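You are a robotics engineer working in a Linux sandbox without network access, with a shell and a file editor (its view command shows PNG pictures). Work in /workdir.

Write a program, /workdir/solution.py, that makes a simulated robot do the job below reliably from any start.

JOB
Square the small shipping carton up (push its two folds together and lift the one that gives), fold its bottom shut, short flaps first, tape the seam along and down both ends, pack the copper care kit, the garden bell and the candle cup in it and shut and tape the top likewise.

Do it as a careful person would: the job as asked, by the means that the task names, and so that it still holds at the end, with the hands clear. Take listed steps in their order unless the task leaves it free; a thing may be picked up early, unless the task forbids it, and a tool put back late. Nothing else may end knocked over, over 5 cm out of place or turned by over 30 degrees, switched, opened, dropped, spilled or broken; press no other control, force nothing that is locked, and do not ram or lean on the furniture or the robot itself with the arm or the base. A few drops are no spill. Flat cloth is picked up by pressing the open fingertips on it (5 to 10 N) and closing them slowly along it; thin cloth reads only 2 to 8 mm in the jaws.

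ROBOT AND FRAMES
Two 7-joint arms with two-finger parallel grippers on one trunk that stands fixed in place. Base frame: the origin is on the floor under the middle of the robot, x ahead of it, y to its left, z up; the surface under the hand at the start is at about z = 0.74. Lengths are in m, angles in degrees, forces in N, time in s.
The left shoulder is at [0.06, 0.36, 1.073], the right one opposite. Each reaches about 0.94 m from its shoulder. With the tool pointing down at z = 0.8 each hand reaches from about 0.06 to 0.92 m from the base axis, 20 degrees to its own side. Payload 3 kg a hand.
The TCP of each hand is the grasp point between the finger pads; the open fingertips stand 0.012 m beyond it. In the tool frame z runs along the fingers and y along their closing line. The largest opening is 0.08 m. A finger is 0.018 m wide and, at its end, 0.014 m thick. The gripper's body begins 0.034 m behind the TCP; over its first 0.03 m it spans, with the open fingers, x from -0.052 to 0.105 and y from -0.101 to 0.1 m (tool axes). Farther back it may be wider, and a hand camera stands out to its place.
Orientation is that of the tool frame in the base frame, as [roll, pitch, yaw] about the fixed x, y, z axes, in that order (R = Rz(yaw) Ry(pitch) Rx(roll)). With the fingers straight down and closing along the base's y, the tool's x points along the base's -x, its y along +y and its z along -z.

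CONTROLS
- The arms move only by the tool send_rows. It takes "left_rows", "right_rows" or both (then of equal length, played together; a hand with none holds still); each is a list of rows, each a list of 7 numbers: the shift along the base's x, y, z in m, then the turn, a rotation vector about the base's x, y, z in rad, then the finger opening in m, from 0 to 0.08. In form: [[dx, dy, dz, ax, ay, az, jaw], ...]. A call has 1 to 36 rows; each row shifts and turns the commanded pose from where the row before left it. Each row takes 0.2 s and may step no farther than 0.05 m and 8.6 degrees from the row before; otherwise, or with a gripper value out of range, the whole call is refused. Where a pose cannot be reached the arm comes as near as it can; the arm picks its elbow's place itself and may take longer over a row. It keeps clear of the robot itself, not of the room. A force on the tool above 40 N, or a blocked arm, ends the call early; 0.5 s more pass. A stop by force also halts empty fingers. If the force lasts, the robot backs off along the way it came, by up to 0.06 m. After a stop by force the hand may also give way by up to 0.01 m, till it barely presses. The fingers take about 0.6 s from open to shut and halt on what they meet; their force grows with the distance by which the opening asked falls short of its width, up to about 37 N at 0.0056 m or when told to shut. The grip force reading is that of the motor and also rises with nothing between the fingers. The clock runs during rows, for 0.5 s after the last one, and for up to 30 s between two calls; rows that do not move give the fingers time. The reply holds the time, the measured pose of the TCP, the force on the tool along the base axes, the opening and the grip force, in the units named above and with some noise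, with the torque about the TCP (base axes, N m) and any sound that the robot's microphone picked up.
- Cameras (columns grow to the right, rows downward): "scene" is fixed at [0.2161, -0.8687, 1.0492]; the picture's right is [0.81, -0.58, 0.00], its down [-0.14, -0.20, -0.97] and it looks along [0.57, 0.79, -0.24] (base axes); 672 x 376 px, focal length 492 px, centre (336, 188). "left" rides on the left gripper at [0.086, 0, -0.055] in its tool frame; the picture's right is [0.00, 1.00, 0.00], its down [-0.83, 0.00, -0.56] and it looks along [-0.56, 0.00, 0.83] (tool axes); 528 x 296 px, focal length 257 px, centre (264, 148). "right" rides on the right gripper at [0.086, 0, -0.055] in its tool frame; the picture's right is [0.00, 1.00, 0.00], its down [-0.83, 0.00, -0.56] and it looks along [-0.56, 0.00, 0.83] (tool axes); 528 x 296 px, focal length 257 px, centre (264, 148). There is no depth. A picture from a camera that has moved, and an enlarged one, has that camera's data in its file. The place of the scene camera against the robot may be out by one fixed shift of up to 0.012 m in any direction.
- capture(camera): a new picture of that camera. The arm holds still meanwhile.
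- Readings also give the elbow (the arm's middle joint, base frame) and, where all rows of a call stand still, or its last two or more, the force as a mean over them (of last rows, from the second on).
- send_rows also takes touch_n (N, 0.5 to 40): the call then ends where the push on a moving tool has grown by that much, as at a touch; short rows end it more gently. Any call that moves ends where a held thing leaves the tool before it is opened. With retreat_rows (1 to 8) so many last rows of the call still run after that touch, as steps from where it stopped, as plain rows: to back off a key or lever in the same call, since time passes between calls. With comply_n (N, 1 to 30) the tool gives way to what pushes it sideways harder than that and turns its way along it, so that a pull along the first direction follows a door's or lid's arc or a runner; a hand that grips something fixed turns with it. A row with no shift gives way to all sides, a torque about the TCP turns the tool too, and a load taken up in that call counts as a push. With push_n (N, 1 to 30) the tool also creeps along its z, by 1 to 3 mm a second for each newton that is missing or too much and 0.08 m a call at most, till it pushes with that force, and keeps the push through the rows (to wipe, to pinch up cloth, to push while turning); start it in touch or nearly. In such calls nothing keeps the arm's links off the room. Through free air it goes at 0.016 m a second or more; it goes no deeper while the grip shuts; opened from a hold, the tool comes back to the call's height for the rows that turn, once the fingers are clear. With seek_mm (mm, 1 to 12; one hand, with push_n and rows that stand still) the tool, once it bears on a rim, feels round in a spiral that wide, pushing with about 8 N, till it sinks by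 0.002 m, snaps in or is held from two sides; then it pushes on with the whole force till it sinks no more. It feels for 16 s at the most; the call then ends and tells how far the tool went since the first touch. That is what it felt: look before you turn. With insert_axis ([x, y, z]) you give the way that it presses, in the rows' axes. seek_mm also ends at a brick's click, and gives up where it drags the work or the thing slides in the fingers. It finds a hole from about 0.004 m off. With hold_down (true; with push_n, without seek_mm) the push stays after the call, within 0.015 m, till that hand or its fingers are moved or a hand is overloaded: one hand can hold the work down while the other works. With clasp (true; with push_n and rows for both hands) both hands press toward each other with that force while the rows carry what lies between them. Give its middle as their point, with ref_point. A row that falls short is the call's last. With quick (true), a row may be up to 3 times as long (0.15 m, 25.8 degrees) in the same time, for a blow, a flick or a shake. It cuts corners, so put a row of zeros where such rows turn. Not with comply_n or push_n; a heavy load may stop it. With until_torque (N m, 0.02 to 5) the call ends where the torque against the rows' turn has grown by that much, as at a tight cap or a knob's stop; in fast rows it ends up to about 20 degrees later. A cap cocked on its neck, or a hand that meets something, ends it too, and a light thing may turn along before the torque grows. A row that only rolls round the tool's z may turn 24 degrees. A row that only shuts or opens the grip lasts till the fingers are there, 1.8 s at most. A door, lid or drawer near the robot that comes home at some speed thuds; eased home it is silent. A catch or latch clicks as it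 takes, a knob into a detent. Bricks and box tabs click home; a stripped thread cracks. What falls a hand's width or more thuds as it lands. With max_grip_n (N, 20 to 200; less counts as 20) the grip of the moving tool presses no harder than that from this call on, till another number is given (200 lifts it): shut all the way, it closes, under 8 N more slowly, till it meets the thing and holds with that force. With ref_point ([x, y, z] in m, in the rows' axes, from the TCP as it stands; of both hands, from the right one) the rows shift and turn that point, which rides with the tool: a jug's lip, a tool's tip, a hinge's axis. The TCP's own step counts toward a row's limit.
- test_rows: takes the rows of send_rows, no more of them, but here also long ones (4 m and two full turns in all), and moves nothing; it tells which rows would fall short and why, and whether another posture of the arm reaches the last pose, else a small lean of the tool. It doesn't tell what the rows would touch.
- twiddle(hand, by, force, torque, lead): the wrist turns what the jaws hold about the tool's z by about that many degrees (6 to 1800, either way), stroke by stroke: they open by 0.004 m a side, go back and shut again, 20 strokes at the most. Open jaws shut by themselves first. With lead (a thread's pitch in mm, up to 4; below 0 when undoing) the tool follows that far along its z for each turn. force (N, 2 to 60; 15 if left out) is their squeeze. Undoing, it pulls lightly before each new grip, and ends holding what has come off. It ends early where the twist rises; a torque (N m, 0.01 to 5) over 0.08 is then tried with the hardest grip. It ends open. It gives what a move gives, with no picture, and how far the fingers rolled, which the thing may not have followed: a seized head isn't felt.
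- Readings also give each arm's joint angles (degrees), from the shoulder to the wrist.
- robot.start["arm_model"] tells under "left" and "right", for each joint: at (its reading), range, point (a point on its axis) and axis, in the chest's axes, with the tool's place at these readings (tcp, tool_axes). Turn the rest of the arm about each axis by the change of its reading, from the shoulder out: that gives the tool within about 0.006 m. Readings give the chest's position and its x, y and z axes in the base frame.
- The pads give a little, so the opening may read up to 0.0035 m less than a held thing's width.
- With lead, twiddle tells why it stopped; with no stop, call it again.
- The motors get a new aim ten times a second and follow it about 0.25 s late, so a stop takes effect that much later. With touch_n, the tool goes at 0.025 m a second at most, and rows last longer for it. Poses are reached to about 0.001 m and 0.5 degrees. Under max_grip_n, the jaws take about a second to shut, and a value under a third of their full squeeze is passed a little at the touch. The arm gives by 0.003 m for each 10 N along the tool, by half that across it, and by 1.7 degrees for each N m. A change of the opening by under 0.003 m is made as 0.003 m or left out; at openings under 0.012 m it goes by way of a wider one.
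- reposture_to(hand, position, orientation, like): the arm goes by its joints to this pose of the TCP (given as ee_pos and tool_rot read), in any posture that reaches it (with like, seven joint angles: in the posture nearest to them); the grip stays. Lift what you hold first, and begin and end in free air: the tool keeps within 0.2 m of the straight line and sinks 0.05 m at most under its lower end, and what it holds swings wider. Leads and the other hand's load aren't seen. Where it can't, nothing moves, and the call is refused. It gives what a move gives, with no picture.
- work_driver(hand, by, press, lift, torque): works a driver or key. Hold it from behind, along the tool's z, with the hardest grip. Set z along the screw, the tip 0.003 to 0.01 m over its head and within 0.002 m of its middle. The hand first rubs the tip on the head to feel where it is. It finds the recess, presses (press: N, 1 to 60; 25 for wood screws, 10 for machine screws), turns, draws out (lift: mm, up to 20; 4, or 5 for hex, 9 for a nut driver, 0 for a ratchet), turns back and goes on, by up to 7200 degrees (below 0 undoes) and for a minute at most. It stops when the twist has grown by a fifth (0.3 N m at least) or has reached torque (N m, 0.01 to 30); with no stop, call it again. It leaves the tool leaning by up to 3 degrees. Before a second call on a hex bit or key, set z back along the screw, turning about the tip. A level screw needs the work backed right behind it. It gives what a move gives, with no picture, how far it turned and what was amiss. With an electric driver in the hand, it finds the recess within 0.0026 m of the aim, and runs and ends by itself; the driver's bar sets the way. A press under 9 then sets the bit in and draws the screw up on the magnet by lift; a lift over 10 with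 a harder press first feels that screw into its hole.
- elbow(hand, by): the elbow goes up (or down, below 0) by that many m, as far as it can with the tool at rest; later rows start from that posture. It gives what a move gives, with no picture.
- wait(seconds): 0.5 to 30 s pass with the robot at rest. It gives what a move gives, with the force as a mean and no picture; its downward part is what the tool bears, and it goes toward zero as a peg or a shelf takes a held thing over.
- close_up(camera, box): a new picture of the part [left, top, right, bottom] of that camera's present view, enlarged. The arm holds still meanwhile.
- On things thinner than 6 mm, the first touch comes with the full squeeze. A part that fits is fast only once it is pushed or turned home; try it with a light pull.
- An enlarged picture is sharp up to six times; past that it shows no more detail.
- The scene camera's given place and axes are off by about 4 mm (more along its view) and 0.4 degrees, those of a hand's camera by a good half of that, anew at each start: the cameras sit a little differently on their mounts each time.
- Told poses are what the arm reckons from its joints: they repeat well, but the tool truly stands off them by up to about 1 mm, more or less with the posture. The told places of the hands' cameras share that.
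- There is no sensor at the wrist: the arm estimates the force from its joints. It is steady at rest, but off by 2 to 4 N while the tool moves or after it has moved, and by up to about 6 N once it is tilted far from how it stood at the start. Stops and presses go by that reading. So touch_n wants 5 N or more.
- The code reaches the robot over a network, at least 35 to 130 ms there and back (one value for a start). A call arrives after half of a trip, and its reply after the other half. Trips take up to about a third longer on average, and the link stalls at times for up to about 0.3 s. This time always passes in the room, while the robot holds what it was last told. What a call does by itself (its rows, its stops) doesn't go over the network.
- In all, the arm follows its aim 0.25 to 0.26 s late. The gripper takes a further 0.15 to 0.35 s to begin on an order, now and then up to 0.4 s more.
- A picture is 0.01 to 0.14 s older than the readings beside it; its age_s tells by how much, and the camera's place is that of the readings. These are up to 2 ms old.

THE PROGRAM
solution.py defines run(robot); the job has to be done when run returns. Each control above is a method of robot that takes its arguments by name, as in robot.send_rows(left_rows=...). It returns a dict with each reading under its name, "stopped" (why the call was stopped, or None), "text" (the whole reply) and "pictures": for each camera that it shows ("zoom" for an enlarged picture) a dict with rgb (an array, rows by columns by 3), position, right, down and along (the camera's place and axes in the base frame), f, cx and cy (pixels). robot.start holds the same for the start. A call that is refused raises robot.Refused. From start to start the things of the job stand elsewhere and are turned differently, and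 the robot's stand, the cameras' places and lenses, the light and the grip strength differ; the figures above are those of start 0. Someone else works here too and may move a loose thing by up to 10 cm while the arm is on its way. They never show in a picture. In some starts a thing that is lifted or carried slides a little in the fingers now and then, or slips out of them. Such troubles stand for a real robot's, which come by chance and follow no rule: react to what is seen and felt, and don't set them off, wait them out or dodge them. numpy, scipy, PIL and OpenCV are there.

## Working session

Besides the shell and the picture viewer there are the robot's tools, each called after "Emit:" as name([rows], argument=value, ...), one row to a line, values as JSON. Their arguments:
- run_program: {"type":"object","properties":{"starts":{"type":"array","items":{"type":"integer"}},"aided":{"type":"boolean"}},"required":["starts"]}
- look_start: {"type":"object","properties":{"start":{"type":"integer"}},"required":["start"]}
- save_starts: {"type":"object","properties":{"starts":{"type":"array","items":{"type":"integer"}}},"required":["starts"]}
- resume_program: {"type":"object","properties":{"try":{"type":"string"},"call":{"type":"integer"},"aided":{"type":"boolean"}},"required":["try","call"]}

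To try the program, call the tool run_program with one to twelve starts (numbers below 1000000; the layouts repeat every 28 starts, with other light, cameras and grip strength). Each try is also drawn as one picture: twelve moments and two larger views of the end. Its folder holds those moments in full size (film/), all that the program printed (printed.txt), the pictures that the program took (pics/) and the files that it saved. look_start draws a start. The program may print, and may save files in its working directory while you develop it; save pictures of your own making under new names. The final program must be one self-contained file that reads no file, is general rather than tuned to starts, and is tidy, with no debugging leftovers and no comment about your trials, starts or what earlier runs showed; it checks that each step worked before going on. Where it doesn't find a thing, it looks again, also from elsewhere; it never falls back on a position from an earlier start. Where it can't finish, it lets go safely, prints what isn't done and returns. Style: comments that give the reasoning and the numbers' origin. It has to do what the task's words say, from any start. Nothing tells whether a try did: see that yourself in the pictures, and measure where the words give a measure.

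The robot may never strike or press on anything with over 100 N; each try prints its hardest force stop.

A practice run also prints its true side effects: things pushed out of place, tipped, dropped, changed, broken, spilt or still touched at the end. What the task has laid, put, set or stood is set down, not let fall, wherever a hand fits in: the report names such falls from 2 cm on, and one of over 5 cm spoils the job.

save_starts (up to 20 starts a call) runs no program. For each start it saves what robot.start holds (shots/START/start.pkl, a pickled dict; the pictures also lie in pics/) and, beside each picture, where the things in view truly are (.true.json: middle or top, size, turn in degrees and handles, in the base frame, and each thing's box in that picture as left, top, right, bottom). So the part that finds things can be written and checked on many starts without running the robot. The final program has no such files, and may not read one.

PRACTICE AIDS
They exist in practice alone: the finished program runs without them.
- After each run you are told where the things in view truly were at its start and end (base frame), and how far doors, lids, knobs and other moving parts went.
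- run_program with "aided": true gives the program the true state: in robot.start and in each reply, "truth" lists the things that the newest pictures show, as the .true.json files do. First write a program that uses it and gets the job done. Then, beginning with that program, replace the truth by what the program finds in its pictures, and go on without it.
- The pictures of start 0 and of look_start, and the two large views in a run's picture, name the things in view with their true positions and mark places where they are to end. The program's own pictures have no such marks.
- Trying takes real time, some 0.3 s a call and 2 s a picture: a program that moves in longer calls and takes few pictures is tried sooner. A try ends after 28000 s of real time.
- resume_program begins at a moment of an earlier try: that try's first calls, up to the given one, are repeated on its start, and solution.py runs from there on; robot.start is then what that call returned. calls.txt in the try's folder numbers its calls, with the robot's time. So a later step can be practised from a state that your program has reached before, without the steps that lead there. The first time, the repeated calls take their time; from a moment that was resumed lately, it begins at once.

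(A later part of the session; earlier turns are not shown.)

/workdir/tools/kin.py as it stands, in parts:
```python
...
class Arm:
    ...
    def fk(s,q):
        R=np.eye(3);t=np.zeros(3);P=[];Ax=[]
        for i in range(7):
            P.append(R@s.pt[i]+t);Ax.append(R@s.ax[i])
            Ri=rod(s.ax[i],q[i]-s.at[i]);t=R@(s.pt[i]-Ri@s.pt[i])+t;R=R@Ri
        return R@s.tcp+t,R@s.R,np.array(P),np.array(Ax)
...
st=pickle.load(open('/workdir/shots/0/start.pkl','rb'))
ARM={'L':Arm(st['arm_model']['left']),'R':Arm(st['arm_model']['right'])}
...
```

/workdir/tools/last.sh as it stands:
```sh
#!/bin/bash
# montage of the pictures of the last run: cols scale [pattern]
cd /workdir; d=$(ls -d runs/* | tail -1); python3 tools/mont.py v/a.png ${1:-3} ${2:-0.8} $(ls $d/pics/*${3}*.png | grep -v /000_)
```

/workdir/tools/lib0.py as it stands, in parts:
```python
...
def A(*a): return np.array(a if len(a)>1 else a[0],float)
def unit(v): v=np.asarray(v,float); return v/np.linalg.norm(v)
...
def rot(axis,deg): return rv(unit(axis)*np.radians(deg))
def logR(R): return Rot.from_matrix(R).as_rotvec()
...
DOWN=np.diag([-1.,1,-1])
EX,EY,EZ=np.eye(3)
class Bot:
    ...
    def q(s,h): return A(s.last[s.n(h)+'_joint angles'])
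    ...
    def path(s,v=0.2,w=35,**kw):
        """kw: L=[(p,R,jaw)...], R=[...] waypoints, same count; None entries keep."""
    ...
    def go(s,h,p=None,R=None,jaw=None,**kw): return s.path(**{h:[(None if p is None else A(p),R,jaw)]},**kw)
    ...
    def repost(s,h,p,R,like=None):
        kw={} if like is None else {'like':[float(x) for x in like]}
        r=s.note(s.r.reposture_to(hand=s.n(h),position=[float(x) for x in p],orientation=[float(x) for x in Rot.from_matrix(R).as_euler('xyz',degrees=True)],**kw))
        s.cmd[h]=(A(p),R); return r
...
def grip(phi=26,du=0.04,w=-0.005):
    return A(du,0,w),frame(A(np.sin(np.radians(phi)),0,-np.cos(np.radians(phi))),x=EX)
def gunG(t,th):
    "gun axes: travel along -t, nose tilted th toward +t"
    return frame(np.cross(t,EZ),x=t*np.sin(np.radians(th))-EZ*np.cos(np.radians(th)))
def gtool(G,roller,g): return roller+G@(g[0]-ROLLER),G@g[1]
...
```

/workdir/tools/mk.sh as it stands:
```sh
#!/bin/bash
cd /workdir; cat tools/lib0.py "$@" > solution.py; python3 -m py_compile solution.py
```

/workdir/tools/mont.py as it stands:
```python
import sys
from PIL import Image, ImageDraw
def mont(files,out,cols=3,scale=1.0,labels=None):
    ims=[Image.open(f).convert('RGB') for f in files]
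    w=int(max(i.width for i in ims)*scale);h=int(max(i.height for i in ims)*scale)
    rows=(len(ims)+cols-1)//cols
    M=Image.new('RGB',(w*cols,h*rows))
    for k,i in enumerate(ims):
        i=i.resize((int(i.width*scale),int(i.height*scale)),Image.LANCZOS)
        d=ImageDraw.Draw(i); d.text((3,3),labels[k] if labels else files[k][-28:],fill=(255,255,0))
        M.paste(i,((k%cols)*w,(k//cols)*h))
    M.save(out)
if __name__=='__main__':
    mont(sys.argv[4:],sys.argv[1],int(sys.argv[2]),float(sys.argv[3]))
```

```bash
cd /workdir && head -24 runs/039_start20/printed.txt | cut -c1-200; tools/last.sh 2 1.2 zoom
```

```text
   NOTE heard: rip, rip
[208] edge R p=(0.5532 -0.1165 1.1380) e=(1.0 -0.0 1.7) eR=0.5 F=(3.5 2.6 6.8) T=(0.00 0.00 -0.11) g=0.022 q=(-88 33 110 134 48 38 -116)
  <> c=[0.671, -0.044, 0.877] yaw=180.0 tilt=90 
[211] (30, np.float64(-0.1213), np.float64(0.0081)) R p=(0.5102 -0.1154 1.1333) e=(0.1 1.1 0.5) eR=0.2 F=(2.1 1.8 -3.4) T=(-0.06 0.33 -0.22) g=0.022 q=(-95 40 119 144 49 26 -124)
  <> c=[0.679, -0.044, 0.871] yaw=180.0 tilt=90 
[215] (60, np.float64(-0.1258), np.float64(0.0053)) R p=(0.4601 -0.1170 1.1138) e=(0.4 -0.5 0.1) eR=0.1 F=(2.5 1.8 -2.7) T=(0.04 0.39 -0.22) g=0.022 q=(-94 53 123 157 52 8 -141)
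  <> c=[0.679, -0.044, 0.871] yaw=180.0 tilt=90 
[218] (90, np.float64(-0.1256), np.float64(0.0)) R p=(0.4255 -0.1162 1.0852) e=(0.7 0.3 -0.7) eR=0.4 F=(2.9 1.7 -4.0) T=(0.12 0.23 -0.17) g=0.022 q=(-86 70 116 166 47 -12 -155)
  <> c=[0.679, -0.044, 0.871] yaw=180.0 tilt=90 
 gun corner H [ 0.1  0.2 -3.5] C [93.8 17.2 -1.8] -1.0 89 gap 0.022 25.3
[220] (-0.1226, -0.015) R p=(0.4226 -0.1160 1.0661) e=(0.1 0.5 -0.3) eR=0.3 F=(2.8 1.6 -3.3) T=(-0.12 0.42 -0.12) g=0.022 q=(-83 74 112 168 44 -16 -158)
  <> c=[0.681, -0.045, 0.871] yaw=-180.0 tilt=90 
[221] (-0.1206, -0.03) R p=(0.4249 -0.1160 1.0518) e=(0.4 0.5 0.4) eR=0.3 F=(1.9 1.8 -2.2) T=(-0.17 0.34 -0.30) g=0.022 q=(-82 75 108 168 41 -18 -160)
  <> c=[0.682, -0.045, 0.871] yaw=-180.0 tilt=90 
[223] (-0.1186, -0.045) R p=(0.4264 -0.1166 1.0364) e=(-0.1 -0.1 -0.0) eR=0.4 F=(1.9 2.0 -3.3) T=(-0.05 0.49 -0.30) g=0.022 q=(-80 78 105 168 43 -19 -165)
  <> c=[0.684, -0.045, 0.871] yaw=-179.0 tilt=90 
[224] (-0.1166, -0.06) R p=(0.4289 -0.1163 1.0216) e=(0.4 0.2 0.2) eR=0.4 F=(1.8 2.4 -2.7) T=(-0.01 0.28 -0.45) g=0.022 q=(-79 80 101 168 40 -20 -166)
  <> c=[0.685, -0.045, 0.871] yaw=-179.0 tilt=90 
 gun down H [-0.  -0.4 -3.4] C [93.1 17.7 -1. ] -2.0 89 gap 0.022 24.8
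[226] -0.125 R p=(0.4428 -0.1161 1.0380) e=(0.4 0.4 -0.0) eR=0.4 F=(2.7 2.0 -4.4) T=(0.03 0.36 -0.24) g=0.022 q=(-81 70 107 163 48 -11 -158)
  <> c=[0.685, -0.045, 0.871] yaw=-179.0 tilt=90 
[227] -0.135 R p=(0.4328 -0.1163 1.0380) e=(0.4 0.2 -0.0) eR=0.5 F=(3.1 1.8 -4.1) T=(0.11 0.37 -0.05) g=0.022 q=(-82 71 108 165 47 -12 -158)
  <> c=[0.685, -0.045, 0.871] yaw=-179.0 tilt=90 
[228] -0.15 R p=(0.4185 -0.1161 1.0380) e=(1.1 0.4 -0.0) eR=0.5 F=(3.0 0.8 -4.4) T=(0.17 0.25 -0.26) g=0.022 q=(-83 72 109 167 47 -14 -157)
```

View /workdir/v/a.png

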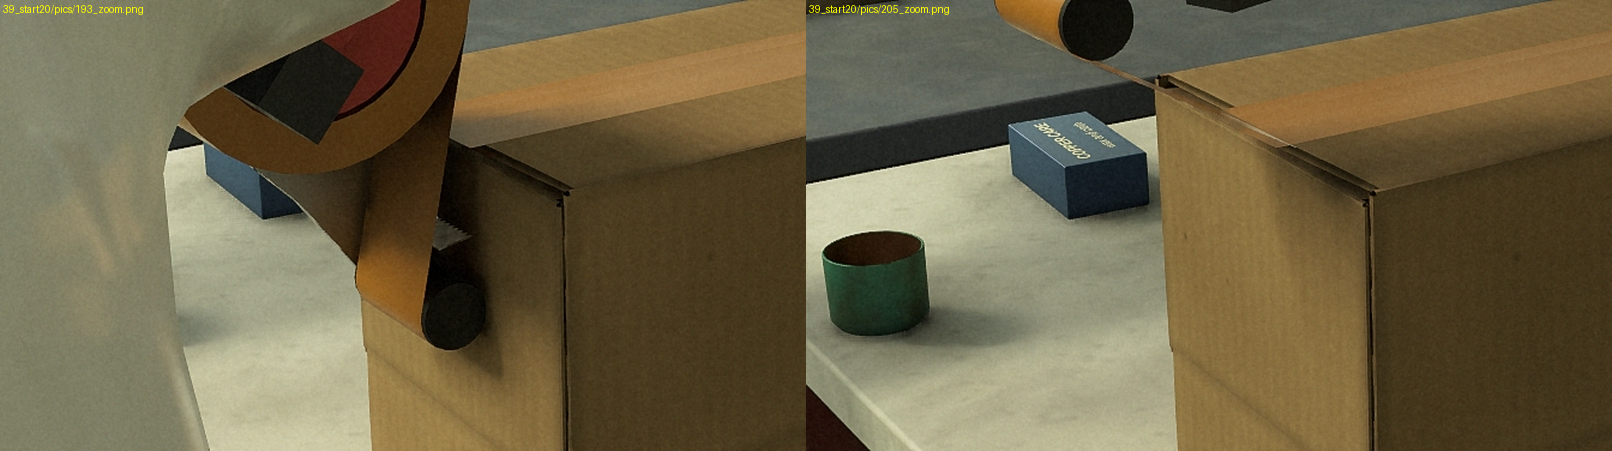

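```bash
cd /workdir && cat > ex/e26.py <<'E'
def run(robot):
    b=Bot(robot); g=grip()
    b.go('L',A(0.5,0.45,1.1),DOWN)
    for cx,cy,psi,zt in ((0.68,-0.1,0,0.855),(0.68,0.0,0,0.855),(0.68,0.0,0,0.93),(0.68,-0.1,12,0.855),(0.68,-0.1,12,0.93),(0.68,-0.03,-10,0.93),(0.68,-0.03,-10,0.855),(0.70,-0.05,0,0.93),(0.70,-0.05,0,0.855)):
        print('==',cx,cy,psi,zt)
        s=rot(EZ,psi)@EX; l=np.cross(EZ,s); C=A(cx,cy,zt)
        def gp(x,z,th=0): return gtool(gunG(s,th),C+s*x+EZ*z,g)
        try: r=b.repost('R',*gp(.14,.0,5),like=(-14,68,52,43,17,70,-88))
        except robot.Refused as e: print('refused',e); continue
        print('over',b.q('R'))
        for n,p in (('far',gp(.13,-.06,5)),('edge',gp(.12,.01,5)),('edge',gp(-.114,.01,12)),('near',gp(-.126,0,48)),('near',gp(-.122,-.06,50)),('off',gp(-.15,-.06,40)),('mid',gp(0,.05,10))):
            t=b.last['time']; b.path(R=[p],v=0.2,w=40); print(n,b.q('R'),round(b.last['time']-t,1))
E
tools/mk.sh ex/e26.py
```

```text
(no output)
```

Emit:
run_program(starts=[20])

```text
start 20: the program ran to its end; ended at 93 s after 52 calls; force stops 0; side effects: none; picture: runs/040_start20/film.png
truly, at the start (base frame, m): small shipping carton middle [0.69, -0.075, 0.742], turned -90.0 degrees; copper care kit middle [0.715, 0.345, 0.756], turned 86.0 degrees; small shipping carton inside top [0.64, -0.075, 0.818], turned -90.0 degrees; garden bell middle [0.826, 0.197, 0.765], turned -48.0 degrees; candle cup middle [0.55, 0.226, 0.759], turned -122.0 degrees; small shipping carton back bottom flap middle [0.596, -0.225, 0.751], turned to 0.0 degrees (shut 90.0, open 0.0); small shipping carton right bottom flap middle [0.6, -0.26, 0.744], turned to -0.0 degrees (shut 90.0, open 0.0); small shipping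 carton front bottom flap middle [0.596, -0.075, 0.742], turned to 0.0 degrees (shut 90.0, open 0.0); small shipping carton back wall middle [0.69, -0.225, 0.751], turned to 178.0 degrees (shut 90.0, open 0.0); small shipping carton left bottom flap middle [0.6, -0.04, 0.748], turned to 0.0 degrees (shut 90.0, open 0.0); small shipping carton right wall middle [0.69, -0.26, 0.744], turned to 2.0 degrees (shut 90.0, open 0.0); small shipping carton left wall middle [0.69, -0.04, 0.748], turned to 2.0 degrees (shut 90.0, open 0.0); small shipping carton back top flap middle [0.784, -0.225, 0.751], turned to 0.0 degrees (shut 90.0, open 0.0); small shipping carton right top flap middle [0.78, -0.26, 0.744], turned to -0.0 degrees (shut 90.0, open 0.0); small shipping carton front top flap middle [0.784, -0.075, 0.742], turned to 0.0 degrees (shut 90.0, open 0.0); small shipping carton left top flap middle [0.78, -0.04, 0.748], turned to 0.0 degrees (shut 90.0, open 0.0)
truly, at the end (base frame, m): small shipping carton middle [0.69, -0.075, 0.742], turned -90.0 degrees; copper care kit middle [0.715, 0.345, 0.756], turned 86.0 degrees; small shipping carton inside top [0.64, -0.075, 0.818], turned -90.0 degrees; garden bell middle [0.826, 0.197, 0.765], turned -48.0 degrees; candle cup middle [0.55, 0.226, 0.759], turned -122.0 degrees; small shipping carton left wall middle [0.69, -0.04, 0.748], turned to 2.0 degrees (shut 90.0, open 0.0); small shipping carton left top flap middle [0.78, -0.04, 0.748], turned to 0.0 degrees (shut 90.0, open 0.0); small shipping carton left bottom flap middle [0.6, -0.04, 0.748], turned to 0.0 degrees (shut 90.0, open 0.0); small shipping carton front top flap middle [0.784, -0.075, 0.742], turned to 0.0 degrees (shut 90.0, open 0.0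); small shipping carton front bottom flap middle [0.596, -0.075, 0.742], turned to 0.0 degrees (shut 90.0, open 0.0); small shipping carton back wall middle [0.69, -0.225, 0.751], turned to 178.0 degrees (shut 90.0, open 0.0); small shipping carton back top flap middle [0.784, -0.225, 0.751], turned to 0.0 degrees (shut 90.0, open 0.0); small shipping carton back bottom flap middle [0.596, -0.225, 0.751], turned to 0.0 degrees (shut 90.0, open 0.0); small shipping carton right wall middle [0.69, -0.26, 0.744], turned to 2.0 degrees (shut 90.0, open 0.0); small shipping carton right top flap middle [0.78, -0.26, 0.744], turned to -0.0 degrees (shut 90.0, open 0.0); small shipping carton right bottom flap middle [0.6, -0.26, 0.744], turned to -0.0 degrees (shut 90.0, open 0.0)
truly, parts that move: small shipping carton back bottom flap turns from 90 (shut) to 0 (open) degrees: 0 at the start, 0 to 0 on the way, 0 at the end; small shipping carton right bottom flap turns from 90 (shut) to 0 (open) degrees: -0 at the start, -0 to -0 on the way, -0 at the end; small shipping carton front bottom flap turns from 90 (shut) to 0 (open) degrees: 0 at the start, 0 to 0 on the way, 0 at the end; small shipping carton back wall turns from 90 (shut) to 0 (open) degrees: 178 at the start, 178 to 178 on the way, 178 at the end; small shipping carton left bottom flap turns from 90 (shut) to 0 (open) degrees: 0 at the start, 0 to 0 on the way, 0 at the end; small shipping carton right wall turns from 90 (shut) to 0 (open) degrees: 2 at the start, 2 to 2 on the way, 2 at the end; small shipping carton left wall turns from 90 (shut) to 0 (open) degrees: 2 at the start, 2 to 2 on the way, 2 at the end; small shipping carton back top flap turns from 90 (shut) to 0 (open) degrees: 0 at the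 start, 0 to 0 on the way, 0 at the end
.3   58.6 -185.7] 1.2
mid [-107.5  -37.8  112.6  100.1  103.    81.5 -120.8] 2.2
== 0.68 0.0 0 0.93
over [ -3.2  65.9  53.7  39.6  13.8  62.2 -82.6]
far [ -9.7  64.5  55.1  55.4  16.4  52.9 -88.9] 1.0
edge [ -9.9  59.4  55.8  54.2  16.7  56.5 -84.2] 1.1
edge [ -59.7   35.    98.7  127.2   45.2   21.6 -107.6] 2.0
near [ -52.5   68.   104.9  156.4   31.5  -32.9 -140.8] 1.6
   NOTE right hand out of reach, approached as far as the arm can: row 1 (row 1: joint 6 at its end (1 is at the shoulder); short by 0.004 m and 0.0 degrees)
near [ -53.    57.7   93.1  159.1    1.   -32.7 -114.1] 0.9
off [ -53.1   58.4   92.6  158.7    4.1  -28.7 -110. ] 1.0
mid [-40.9  47.   82.7 101.6  14.5  33.1 -85. ] 2.2
== 0.68 -0.1 12 0.855
refused it found no way there; nothing moved
== 0.68 -0.1 12 0.93
refused it found no way there; nothing moved
== 0.68 -0.03 -10 0.93
over [-12.7  49.5  44.6  66.   33.4  47.7 -89.7]
far [-15.1  51.1  46.4  73.4  36.   42.  -96.6] 1.0
edge [-15.6  45.3  46.8  72.9  35.6  45.2 -90.8] 1.0
edge [ -74.4   13.5  108.9  126.6   79.4   28.2 -122.7] 2.9
near [-116.4   14.7  161.1  142.4  147.1   23.5 -209.1] 1.9
   NOTE right hand out of reach, approached as far as the arm can: row 1 (row 1: joint 3, 7 at its end (1 is at the shoulder); short by 0.012 m and 1.0 degrees)
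near [-119.7   12.4  163.5  143.6  146.7   27.  -208.8] 0.9
off [-117.4   10.   161.1  144.1  143.1   27.9 -199.3] 0.8
mid [-114.3  -15.8  128.7  103.6   86.4   58.7 -113.8] 2.6
== 0.68 -0.03 -10 0.855
over [-10.8  51.7  39.8  69.8  41.2  44.7 -99.2]
far [ -12.1   54.7   41.2   74.2   43.1   40.4 -105.6] 1.2
edge [ -13.4   47.5   42.1   76.7   43.1   42.3 -100.5] 1.0
edge [ -42.9    8.5   74.8  128.    94.3   33.1 -138.1] 2.2
near [ -32.7  -27.2   76.6  149.8  148.9   49.4 -187.7] 1.7
near [ -51.   -30.1   97.   150.6  157.9   58.3 -194.3] 1.1
off [ -45.5  -24.4   89.4  149.1  148.1   51.9 -183.4] 1.8
mid [-101.6  -33.1  109.5  107.5  104.3   71.2 -120.5] 2.2
== 0.7 -0.05 0 0.93
refused it found no way there; nothing moved
== 0.7 -0.05 0 0.855
over [ -6.5  69.6  49.7  41.1  18.9  62.8 -91. ]
far [-10.8  69.5  50.4  52.6  20.7  55.6 -97. ] 1.0
edge [-12.9  62.5  51.5  56.6  21.5  56.6 -92.9] 1.0
edge [ -59.1   43.7   90.4  130.5   40.4   20.  -115.2] 2.0
near [ -60.    78.2   93.1  160.1   23.2  -29.9 -150.1] 1.6
near [ -57.5   84.8   79.8  159.6    9.6  -32.8 -153.1] 1.0
off [ -58.9   77.7   86.4  159.2   19.4  -27.2 -143.5] 1.0
mid [ -41.    44.3   73.1  103.6   29.4   35.3 -102.1] 2.9
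```

```bash
cd /workdir && head -28 runs/040_start20/printed.txt | cut -c1-200; python3 - <<'E'
import sys; sys.path.insert(0,'tools')
from kin import *
import json
print(json.dumps(st['arm_model']['right'])[:1500])
E
```

```text
== 0.68 -0.1 0 0.855
over [-16.5  59.3  46.8  60.3  28.1  59.8 -98.4]
far [ -18.3   61.3   47.    66.4   29.2   54.9 -103.9] 1.0
edge [-20.4  54.3  48.6  69.3  30.1  56.6 -99.7] 1.0
edge [ -73.7   26.1   95.5  133.6   62.2   36.4 -130.1] 2.7
near [ -97.5   28.8  122.5  156.6  114.8   30.4 -209. ] 2.5
   NOTE right hand out of reach, approached as far as the arm can: row 2 (row 2: joint 3, 7 at its end (1 is at the shoulder); short by 0.012 m and 1.0 degrees)
near [-141.3    7.   163.5  158.8  121.6   54.6 -208.7] 1.3
off [-133.8    9.1  156.5  157.8  115.6   50.5 -195.8] 1.0
mid [-127.4  -21.5  131.6  105.8   86.4   76.4 -127.4] 2.9
== 0.68 0.0 0 0.855
over [ -4.8  65.1  47.3  49.7  23.5  55.9 -91.7]
far [ -7.7  66.4  48.2  57.9  25.1  50.  -97.6] 1.2
edge [ -9.5  59.4  49.2  61.2  25.7  51.3 -93.2] 1.0
edge [ -50.8   35.9   88.3  128.1   58.3   19.5 -124.9] 2.7
near [ -34.   -25.1   71.9  151.9  135.1   59.3 -186.7] 3.1
near [ -57.5  -22.5   96.4  152.   142.6   65.3 -198.6] 1.0
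off [ -48.9  -18.2   86.5  150.3  133.3   58.6 -185.7] 1.2
mid [-107.5  -37.8  112.6  100.1  103.    81.5 -120.8] 2.2
== 0.68 0.0 0 0.93
over [ -3.2  65.9  53.7  39.6  13.8  62.2 -82.6]
far [ -9.7  64.5  55.1  55.4  16.4  52.9 -88.9] 1.0
edge [ -9.9  59.4  55.8  54.2  16.7  56.5 -84.2] 1.1
edge [ -59.7   35.    98.7  127.2   45.2   21.6 -107.6] 2.0
near [ -52.5   68.   104.9  156.4   31.5  -32.9 -140.8] 1.6
   NOTE right hand out of reach, approached as far as the arm can: row 1 (row 1: joint 6 at its end (1 is at the shoulder); short by 0.004 m and 0.0 degrees)
near [ -53.    57.7   93.1  159.1    1.   -32.7 -114.1] 0.9
off [ -53.1   58.4   92.6  158.7    4.1  -28.7 -110. ] 1.0
{"at": [0.21, -5.04, 0.8, 138.03, 0.04, 47.11, 1.01], "range": [[-164.0, 164.0], [-99.0, 99.0], [-164.0, 164.0], [6.0, 174.0], [-164.0, 164.0], [-33.0, 179.0], [-209.0, 119.0]], "point": [[0.06, -0.36, 0.0], [0.06, -0.36, 0.0], [0.0323, -0.3601, 0.3148], [0.1144, -0.3587, 0.322], [0.4515, -0.353, 0.1205], [0.4515, -0.353, 0.1205], [0.5393, -0.3516, 0.0133]], "axis": [[0.0, 0.0, 1.0], [-0.0037, 1.0, 0.0], [-0.0878, -0.0003, 0.9961], [-0.0175, 0.9998, -0.0012], [0.7313, 0.012, -0.682], [-0.0171, 0.9999, -0.0008], [-0.0018, -0.0008, -1.0]], "slides": [false, false, false, false, false, false, false], "tcp": [0.5391, -0.3517, -0.0867], "tool_axes": [[-1.0, 0.0006, 0.0018], [0.0006, 1.0, -0.0008], [-0.0018, -0.0008, -1.0]]}
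```

```bash
cd /workdir && cat > tools/k5.py <<'E'
from geo import *
def swivel(arm,q):
    P=arm.fk(q)[2]; ax=unit(P[5]-P[0]); up=unit(EZ-ax*ax[2]); side=np.cross(ax,up); E=P[3]-P[0]
    return np.arctan2(E@side,E@up)
def iks(arm,p,R,sw,q0):
    def f(q):
        pp,RR,_,_=arm.fk(q); return np.r_[pp-p,0.3*logR(RR@R.T),0.1*(swivel(arm,q)-sw)]
    r=least_squares(f,q0,max_nfev=60); return r.x,np.linalg.norm(r.fun)
if __name__=='__main__':
  arm=ARM['R']
  for phi in (26,):
   g=grip(phi)
   for cx,cy,psi in ((0.68,-0.1,0),(0.68,0.0,0),(0.68,-0.05,-15),(0.66,-0.05,-30)):
    for zt in (0.855,0.93):
        print('==',phi,cx,cy,psi,zt)
        s=rot(EZ,psi)@EX; C=A(cx,cy,zt)
        def gp(x,z,th=0): return gtool(gunG(s,th),C+s*x+EZ*z,g)
        ps=[gp(.13,-.06,5),gp(0,.01,10),gp(-.114,.01,12),gp(-.124,.005,30),gp(-.126,0,48),gp(-.122,-.06,48)]
        for sw in (-20,0,20,40):
            q=np.radians([-10,60,10,60,60,70,-100]); o=[]
            for p,R in ps:
                q,e=iks(arm,p,R,np.radians(sw),q); d=np.degrees(q).round().astype(int); o.append(f"[{d[3]:3d},{d[4]:3d},{d[5]:3d},{d[6]:4d}]"+('!' if e>1e-3 else ' '))
            print(f'{sw:4d}',''.join(o))
E
cd tools && python3 k5.py; cd ..; for r in 011 012 013 014 015 016; do echo $r; head -c 900 runs/${r}_start20/printed.txt; done
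```

```text
== 26 0.68 -0.1 0 0.855
 -20 [ 63, 88, 80,-117] [107, 91, 78,-131] [132, 93, 75,-138] [149,105, 69,-161] [161,122, 67,-188] [160,127, 72,-198] 
   0 [ 64, 70, 70,-115] [108, 77, 63,-130] [132, 82, 59,-138] [148, 98, 51,-165] [159,117, 51,-197] [158,122, 57,-207] 
  20 [ 65, 51, 62,-111] [109, 60, 49,-124] [133, 69, 42,-134] [147, 90, 33,-166] [157,115, 34,-206] [156,119, 41,-217] 
  40 [ 67, 29, 55,-104] [111, 38, 37,-113] [136, 47, 27,-122] [148, 78, 15,-163] [154,117, 18,-219] [153,120, 25,-230] 
== 26 0.68 -0.1 0 0.93
 -20 [ 61, 86, 82,-111] [104, 87, 80,-124] [129, 89, 77,-129] [146, 98, 68,-151] [160,113, 62,-176] [161,120, 66,-186] 
   0 [ 62, 68, 73,-109] [105, 73, 65,-121] [129, 77, 60,-128] [146, 90, 50,-152] [158,109, 45,-183] [159,115, 50,-194] 
  20 [ 63, 49, 65,-105] [106, 56, 52,-116] [131, 62, 45,-122] [146, 79, 33,-150] [157,106, 28,-189] [157,113, 33,-203] 
  40 [ 65, 27, 58, -98] [108, 33, 41,-104] [133, 40, 31,-108] [149, 59, 16,-139] [154,106, 10,-199] [154,115, 17,-215] 
== 26 0.68 0.0 0 0.855
 -20 [ 53, 89, 73,-110] [101, 95, 70,-127] [126,100, 66,-134] [141,115, 58,-160] [151,135, 56,-189] [151,140, 62,-197] 
   0 [ 54, 71, 65,-109] [102, 80, 55,-126] [125, 89, 49,-136] [139,109, 41,-166] [149,132, 43,-203] [148,136, 50,-210] 
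  20 [ 55, 51, 57,-105] [103, 63, 42,-121] [126, 76, 33,-133] [137,104, 25,-173] [146,134, 30,-219] [146,136, 37,-226] 
  40 [ 57, 29, 51, -99] [105, 39, 30,-110] [129, 53, 18,-122] [135,101,  8,-181] [142,143, 17,-242] [142,141, 24,-246] 
== 26 0.68 0.0 0 0.93
 -20 [ 51, 87, 75,-104] [ 98, 90, 71,-119] [123, 94, 66,-125] [139,106, 56,-149] [150,126, 50,-178] [151,133, 55,-187] 
   0 [ 52, 68, 67,-103] [ 99, 75, 57,-117] [123, 82, 50,-125] [138, 99, 39,-153] [147,124, 35,-190] [148,131, 41,-200] 
  20 [ 53, 48, 60, -99] [100, 57, 44,-112] [124, 67, 34,-120] [137, 91, 21,-155] [144,128, 21,-206] [145,133, 28,-216] 
  40 [ 55, 26, 55, -92] [103, 33, 33, -99] [128, 40, 21,-105] [138, 75,  4,-150] [139,143,  8,-234] [141,143, 15,-240] 
== 26 0.68 -0.05 -15 0.855
 -20 [ 78, 97, 64,-117] [112,102, 59,-127] [131,110, 52,-133] [141,130, 42,-161] [147,156, 41,-196] [148,161, 50,-202] 
   0 [ 79, 80, 52,-117] [111, 90, 43,-129] [129,103, 36,-139] [138,131, 28,-176] [145,160, 34,-218] [146,162, 44,-221] 
  20 [ 80, 61, 41,-113] [112, 76, 28,-126] [128, 96, 19,-143] [134,139, 15,-198] [143,168, 29,-243] [145,165, 38,-243] 
  40 [ 82, 36, 32,-103] [115, 50, 14,-114] [128, 84,  3,-142] [128,165,  6,-241] [143,178, 27,-271] [143,171, 34,-268] 
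== 26 0.68 -0.05 -15 0.93
 -20 [ 77, 93, 65,-111] [109, 96, 59,-118] [128,102, 51,-123] [138,119, 37,-149] [145,146, 32,-187] [147,154, 40,-194] 
   0 [ 78, 76, 54,-110] [109, 83, 44,-118] [128, 92, 35,-125] [136,118, 22,-161] [142,155, 23,-211] [144,158, 32,-216] 
  20 [ 79, 56, 43,-105] [111, 65, 29,-113] [128, 79, 18,-123] [131,126,  7,-181] [139,170, 18,-242] [142,167, 27,-242] 
  40 [ 81, 31, 34, -94] [114, 35, 17, -96] [133, 45,  2,-101] [149, 11,-23, -83] [156, 12,-48, -98] [155,  0,-55, -93] 
== 26 0.66 -0.05 -30 0.855
 -20 [ 97,108, 52,-122] [118,115, 42,-127] [129,127, 32,-134] [130,156, 23,-173] [135,189, 28,-217] [136,191, 36,-217] 
   0 [ 96, 95, 39,-125] [116,108, 27,-134] [125,129, 18,-151] [128,172, 17,-206] [136,198, 32,-243] [137,195, 40,-239] 
  20 [ 96, 80, 25,-125] [114,102, 12,-142] [119,145,  6,-181] [128,192, 18,-243] [138,202, 39,-266] [139,196, 46,-260] 
  40 [ 99, 56, 12,-115] [112, 99, -3,-151] [117,201,  3,-257] [131,206, 24,-275] [140,204, 46,-285] [140,196, 51,-280] 
== 26 0.66 -0.05 -30 0.93
 -20 [ 96,102, 52,-114] [116,105, 41,-116] [127,113, 29,-120] [127,142, 15,-160] [130,186, 17,-217] [134,188, 26,-217] 
   0 [ 96, 88, 38,-115] [115, 95, 25,-119] [124,112, 13,-131] [122,168,  7,-201] [133,202, 22,-249] [135,198, 30,-244] 
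  20 [ 97, 70, 25,-112] [116, 81, 10,-118] [118,122, -2,-155] [124,205,  9,-255] [136,211, 30,-274] [138,203, 37,-267] 
  40 [101, 40, 13, -96] [125,  5, -6, -60] [132, 52,-22, -97] [139, 42,-44, -99] [140, 35,-64,-105] [141, 25,-68, -97] 
011
[4] l L p=(0.5292 0.0347 0.7650) e=(-0.8 -0.3 0.0) eR=0.3 F=(-0.1 2.0 1.9) T=(0.07 0.24 -0.22) g=0.0799
[264.7847 199.4241]
[264.2014 198.4495]
[6] l L p=(0.5295 0.0351 0.9408) e=(-0.5 0.1 0.8) eR=0.3 F=(0.2 2.4 0.9) T=(0.02 0.18 -0.23) g=0.0799
[10] l R p=(0.5300 -0.3353 0.7652) e=(-0.0 -0.3 0.2) eR=0.2 F=(1.8 2.2 -1.3) T=(-0.33 0.09 -0.35) g=0.0799
[264.3032 197.8049]
[264.2304 197.2032]
[12] l R p=(0.5297 -0.3347 0.9395) e=(-0.3 0.3 -0.5) eR=0.1 F=(1.4 1.7 -2.1) T=(-0.13 -0.08 -0.38) g=0.0799
   NOTE left hand out of reach, approached as far as the arm can: row 12 (row 12: the arm is stretched; short by 0.005 m and 2.0 degrees)
[23] l L p=(0.6607 0.0348 0.7864) e=(0.7 -0.2 1.4) eR=0.4 F=(-1.2 2.3 -1.6) T=(-0.29 0.06 0.15) g=0.0799
[208.1007 162.4583]
[27] l R p=(0.6602 -0.3351 0.7849) e=(0.2 -0.1 -0.1) eR=0.4 F=(0.8 0.7 1.7) T=(-0.27 -0.05 -0.16) g=0.0799
[318.6386 162.5223]
012
  <begin> c=[0.69, -0.075, 0.742] yaw=-90.0 tilt=0 bw=178.0 lw=2.0 rw=2.0 
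[6] push R p=(0.6907 -0.3435 0.7537) e=(0.7 -0.5 0.7) eR=0.1 F=(-0.3 -3.4 0.7) T=(-0.08 -0.25 -0.21) g=0.05
  <push> c=[0.69, -0.075, 0.742] yaw=-90.0 tilt=0 bw=178.0 lw=2.0 rw=2.0 
[7] push R p=(0.6910 -0.3436 0.7539) e=(1.0 -2.6 0.9) eR=0.3 F=(0.2 -6.6 2.3) T=(-0.15 0.04 -0.04) g=0.05
  <push> c=[0.691, -0.075, 0.742] yaw=-90.0 tilt=0 bw=178.0 lw=2.0 rw=2.0 
[8] push R p=(0.6910 -0.3436 0.7538) e=(1.0 -4.6 0.8) eR=0.3 F=(-0.1 -9.3 2.5) T=(-0.16 -0.04 0.03) g=0.05
  <push> c=[0.69, -0.075, 0.742] yaw=-90.0 tilt=0 bw=178.0 lw=2.0 rw=2.0 
[9] push R p=(0.6909 -0.3437 0.7538) e=(0.9 -6.7 0.8) eR=0.4 F=(1.0 -14.1 2.0) T=(-0.20 -0.01 0.02) g=0.05
  <push> c=[0.691, -0.075, 0.742] yaw=-90.0 tilt=0 bw=178.0 lw=2.0 rw=2.0 
[10] lift R p=(0.6908 -0.3435 0.7628) e=(0.8 -6.5 -0.2) eR=0.4 F=(0.9 -12.0 -0.3) T=(-0.37 0.01 -0.013
[6] push L p=(0.6909 0.0442 0.7534) e=(0.9 7.2 0.3) eR=0.6 F=(0.3 18.0 1.4) T=(-0.30 0.02 -0.11) g=0.0502
[6] push R p=(0.6907 -0.3450 0.7614) e=(0.7 -8.0 0.4) eR=0.6 F=(-0.3 -13.2 0.4) T=(-0.36 -0.14 -0.06) g=0.0499
[9] 30 L p=(0.6900 0.0480 0.7532) e=(0.0 4.0 0.1) eR=0.4 F=(-1.0 13.0 0.8) T=(-0.47 -0.10 -0.03) g=0.0502
[9] 30 R p=(0.6910 -0.3287 0.8316) e=(1.0 -4.8 0.8) eR=0.5 F=(0.3 -8.0 1.1) T=(-0.11 -0.11 -0.06) g=0.05
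  <30> c=[0.69, -0.072, 0.749] yaw=-90.0 tilt=4 bw=159.8 lw=20.2 rw=20.2 
[11] lean L p=(0.6908 0.0427 0.7553) e=(0.8 5.7 -0.2) eR=0.1 F=(-0.3 14.1 -0.5) T=(-0.40 0.03 0.04) g=0.05
[11] lean R p=(0.6911 -0.3293 0.8325) e=(1.1 -5.4 1.7) eR=0.4 F=(0.2 -9.2 3.4) T=(-0.28 0.19 -0.07) g=0.05
  <lean> c=[0.691, -0.081, 0.745] yaw=-90.0 tilt=2 bw=147.1 lw=32.9 rw=32.9 
[12] 45 R p=(0.6914 -0.3066 0.8614) e=(1.4 -5.5 3.6) eR=0.4 F=(0.5 -10.2 7.1) T=(-0.10 0.01 -0.17) g=0.05
 014
[6] push L p=(0.6909 0.0442 0.7534) e=(0.9 7.2 0.3) eR=0.6 F=(0.3 18.0 1.4) T=(-0.30 0.02 -0.11) g=0.0502
[6] push R p=(0.6907 -0.3450 0.7614) e=(0.7 -8.0 0.4) eR=0.6 F=(-0.3 -13.2 0.4) T=(-0.36 -0.14 -0.06) g=0.0499
[9] 30 L p=(0.6901 0.0522 0.7532) e=(0.1 3.2 0.1) eR=0.3 F=(-0.8 10.1 0.4) T=(-0.41 -0.11 0.00) g=0.0502
[9] 30 R p=(0.6910 -0.3288 0.8306) e=(1.0 -3.9 -0.2) eR=0.4 F=(-0.1 -6.7 1.0) T=(-0.13 -0.13 -0.11) g=0.05
  <30> c=[0.691, -0.067, 0.757] yaw=-90.0 tilt=8 bw=171.0 lw=9.0 rw=9.0 
[11] lean L p=(0.6898 0.0477 0.7553) e=(-0.2 2.7 -0.2) eR=0.5 F=(-0.3 8.1 -0.1) T=(-0.21 0.17 0.12) g=0.05
[11] lean R p=(0.6904 -0.3280 0.8305) e=(0.4 -3.1 -0.3) eR=0.4 F=(1.1 -5.4 1.6) T=(-0.14 0.06 -0.08) g=0.05
  <lean> c=[0.69, -0.076, 0.747] yaw=-90.0 tilt=1 bw=150.6 lw=29.4 rw=29.4 
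[12] 45 R p=(0.6908 -0.3056 0.8582) e=(0.8 -2.5 0.4) eR=0.3 F=(-0.3 -4.5 1.3) T=(-0.05 -0.02 -0.15) g=0.05
015
[16] a R p=(0.6014 -0.4201 1.0502) e=(1.4 -0.1 0.2) eR=0.3 F=(1.8 1.6 -3.0) T=(0.07 0.07 -0.22) g=0.022 q=(-6 -2 -10 129 56 56 68)
   NOTE right hand out of reach, approached as far as the arm can: row 10 (row 10: joint 5 at its end (1 is at the shoulder); short by 0.006 m and 5.0 degrees)
[20] vert R p=(0.6418 -0.3613 1.0507) e=(0.0 0.0 0.0) eR=0.0 F=(3.4 2.3 -7.4) T=(0.35 -0.19 -0.52) g=0.022 q=(1 -2 -3 141 164 42 8)
[25] hold L p=(0.6914 0.0096 0.7629) e=(1.4 -0.4 2.9) eR=0.2 F=(0.9 4.3 6.2) T=(-0.43 0.37 -0.08) g=0.0499
   NOTE right hand out of reach, approached as far as the arm can: row 1 (row 1: joint 5 at its end (1 is at the shoulder); short by 0.027 m and 4.0 degrees)
[27] above R p=(0.6416 -0.3611 1.0499) e=(0.0 0.0 0.2) eR=0.1 F=(4.1 2.7 -5.7) T=(0.25 -0.08 -0.51) g=0.022
   NOTE right hand out of reach, approached as far as the arm can: row 2 (row 2: joint 5 at its end (1 i016
[16] vert R p=(0.6503 -0.2505 1.0499) e=(0.3 -0.5 -0.1) eR=0.3 F=(2.3 1.4 -2.9) T=(-0.04 -0.04 -0.17) g=0.022 q=(-11 25 0 110 82 97 45)
[22] hold L p=(0.6915 -0.0549 0.7649) e=(1.5 0.1 6.9) eR=0.2 F=(-7.0 4.4 17.1) T=(-0.21 0.15 0.26) g=0.05
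[25] above R p=(0.7727 -0.2261 0.9867) e=(0.3 -1.1 0.5) eR=0.2 F=(2.1 2.1 -2.5) T=(-0.36 -0.13 -0.21) g=0.022 q=(-7 50 1 78 85 95 52)
[26] 0.002 R p=(0.7728 -0.2260 0.9682) e=(0.4 -1.0 0.0) eR=0.1 F=(2.6 1.7 -1.9) T=(-0.28 -0.15 -0.24) g=0.022
[27] 0 R p=(0.7726 -0.2261 0.9666) e=(0.2 -1.1 0.4) eR=0.2 F=(2.4 2.3 -1.3) T=(-0.40 0.02 -0.40) g=0.022
[28] -0.002 R p=(0.7728 -0.2256 0.9648) e=(0.4 -0.6 0.6) eR=0.2 F=(3.0 2.2 -2.4) T=(-0.23 -0.01 -0.34) g=0.022
[29] 0.01 R p=(0.7626 -0.2260 0.9647) e=(0.2 -1.0 0.5) eR=0.1 F=(3.7 1.9 -3.6) T=(-0.05 -0.03 -0.07) g=0.022
[31] 0.03 R p=(0.7432 -0.2260 0.9643) e=(0.8 -1.0 0.1) eR=0.2 F=(4.6 3.4 -2.7) T=(-0.04 -
```

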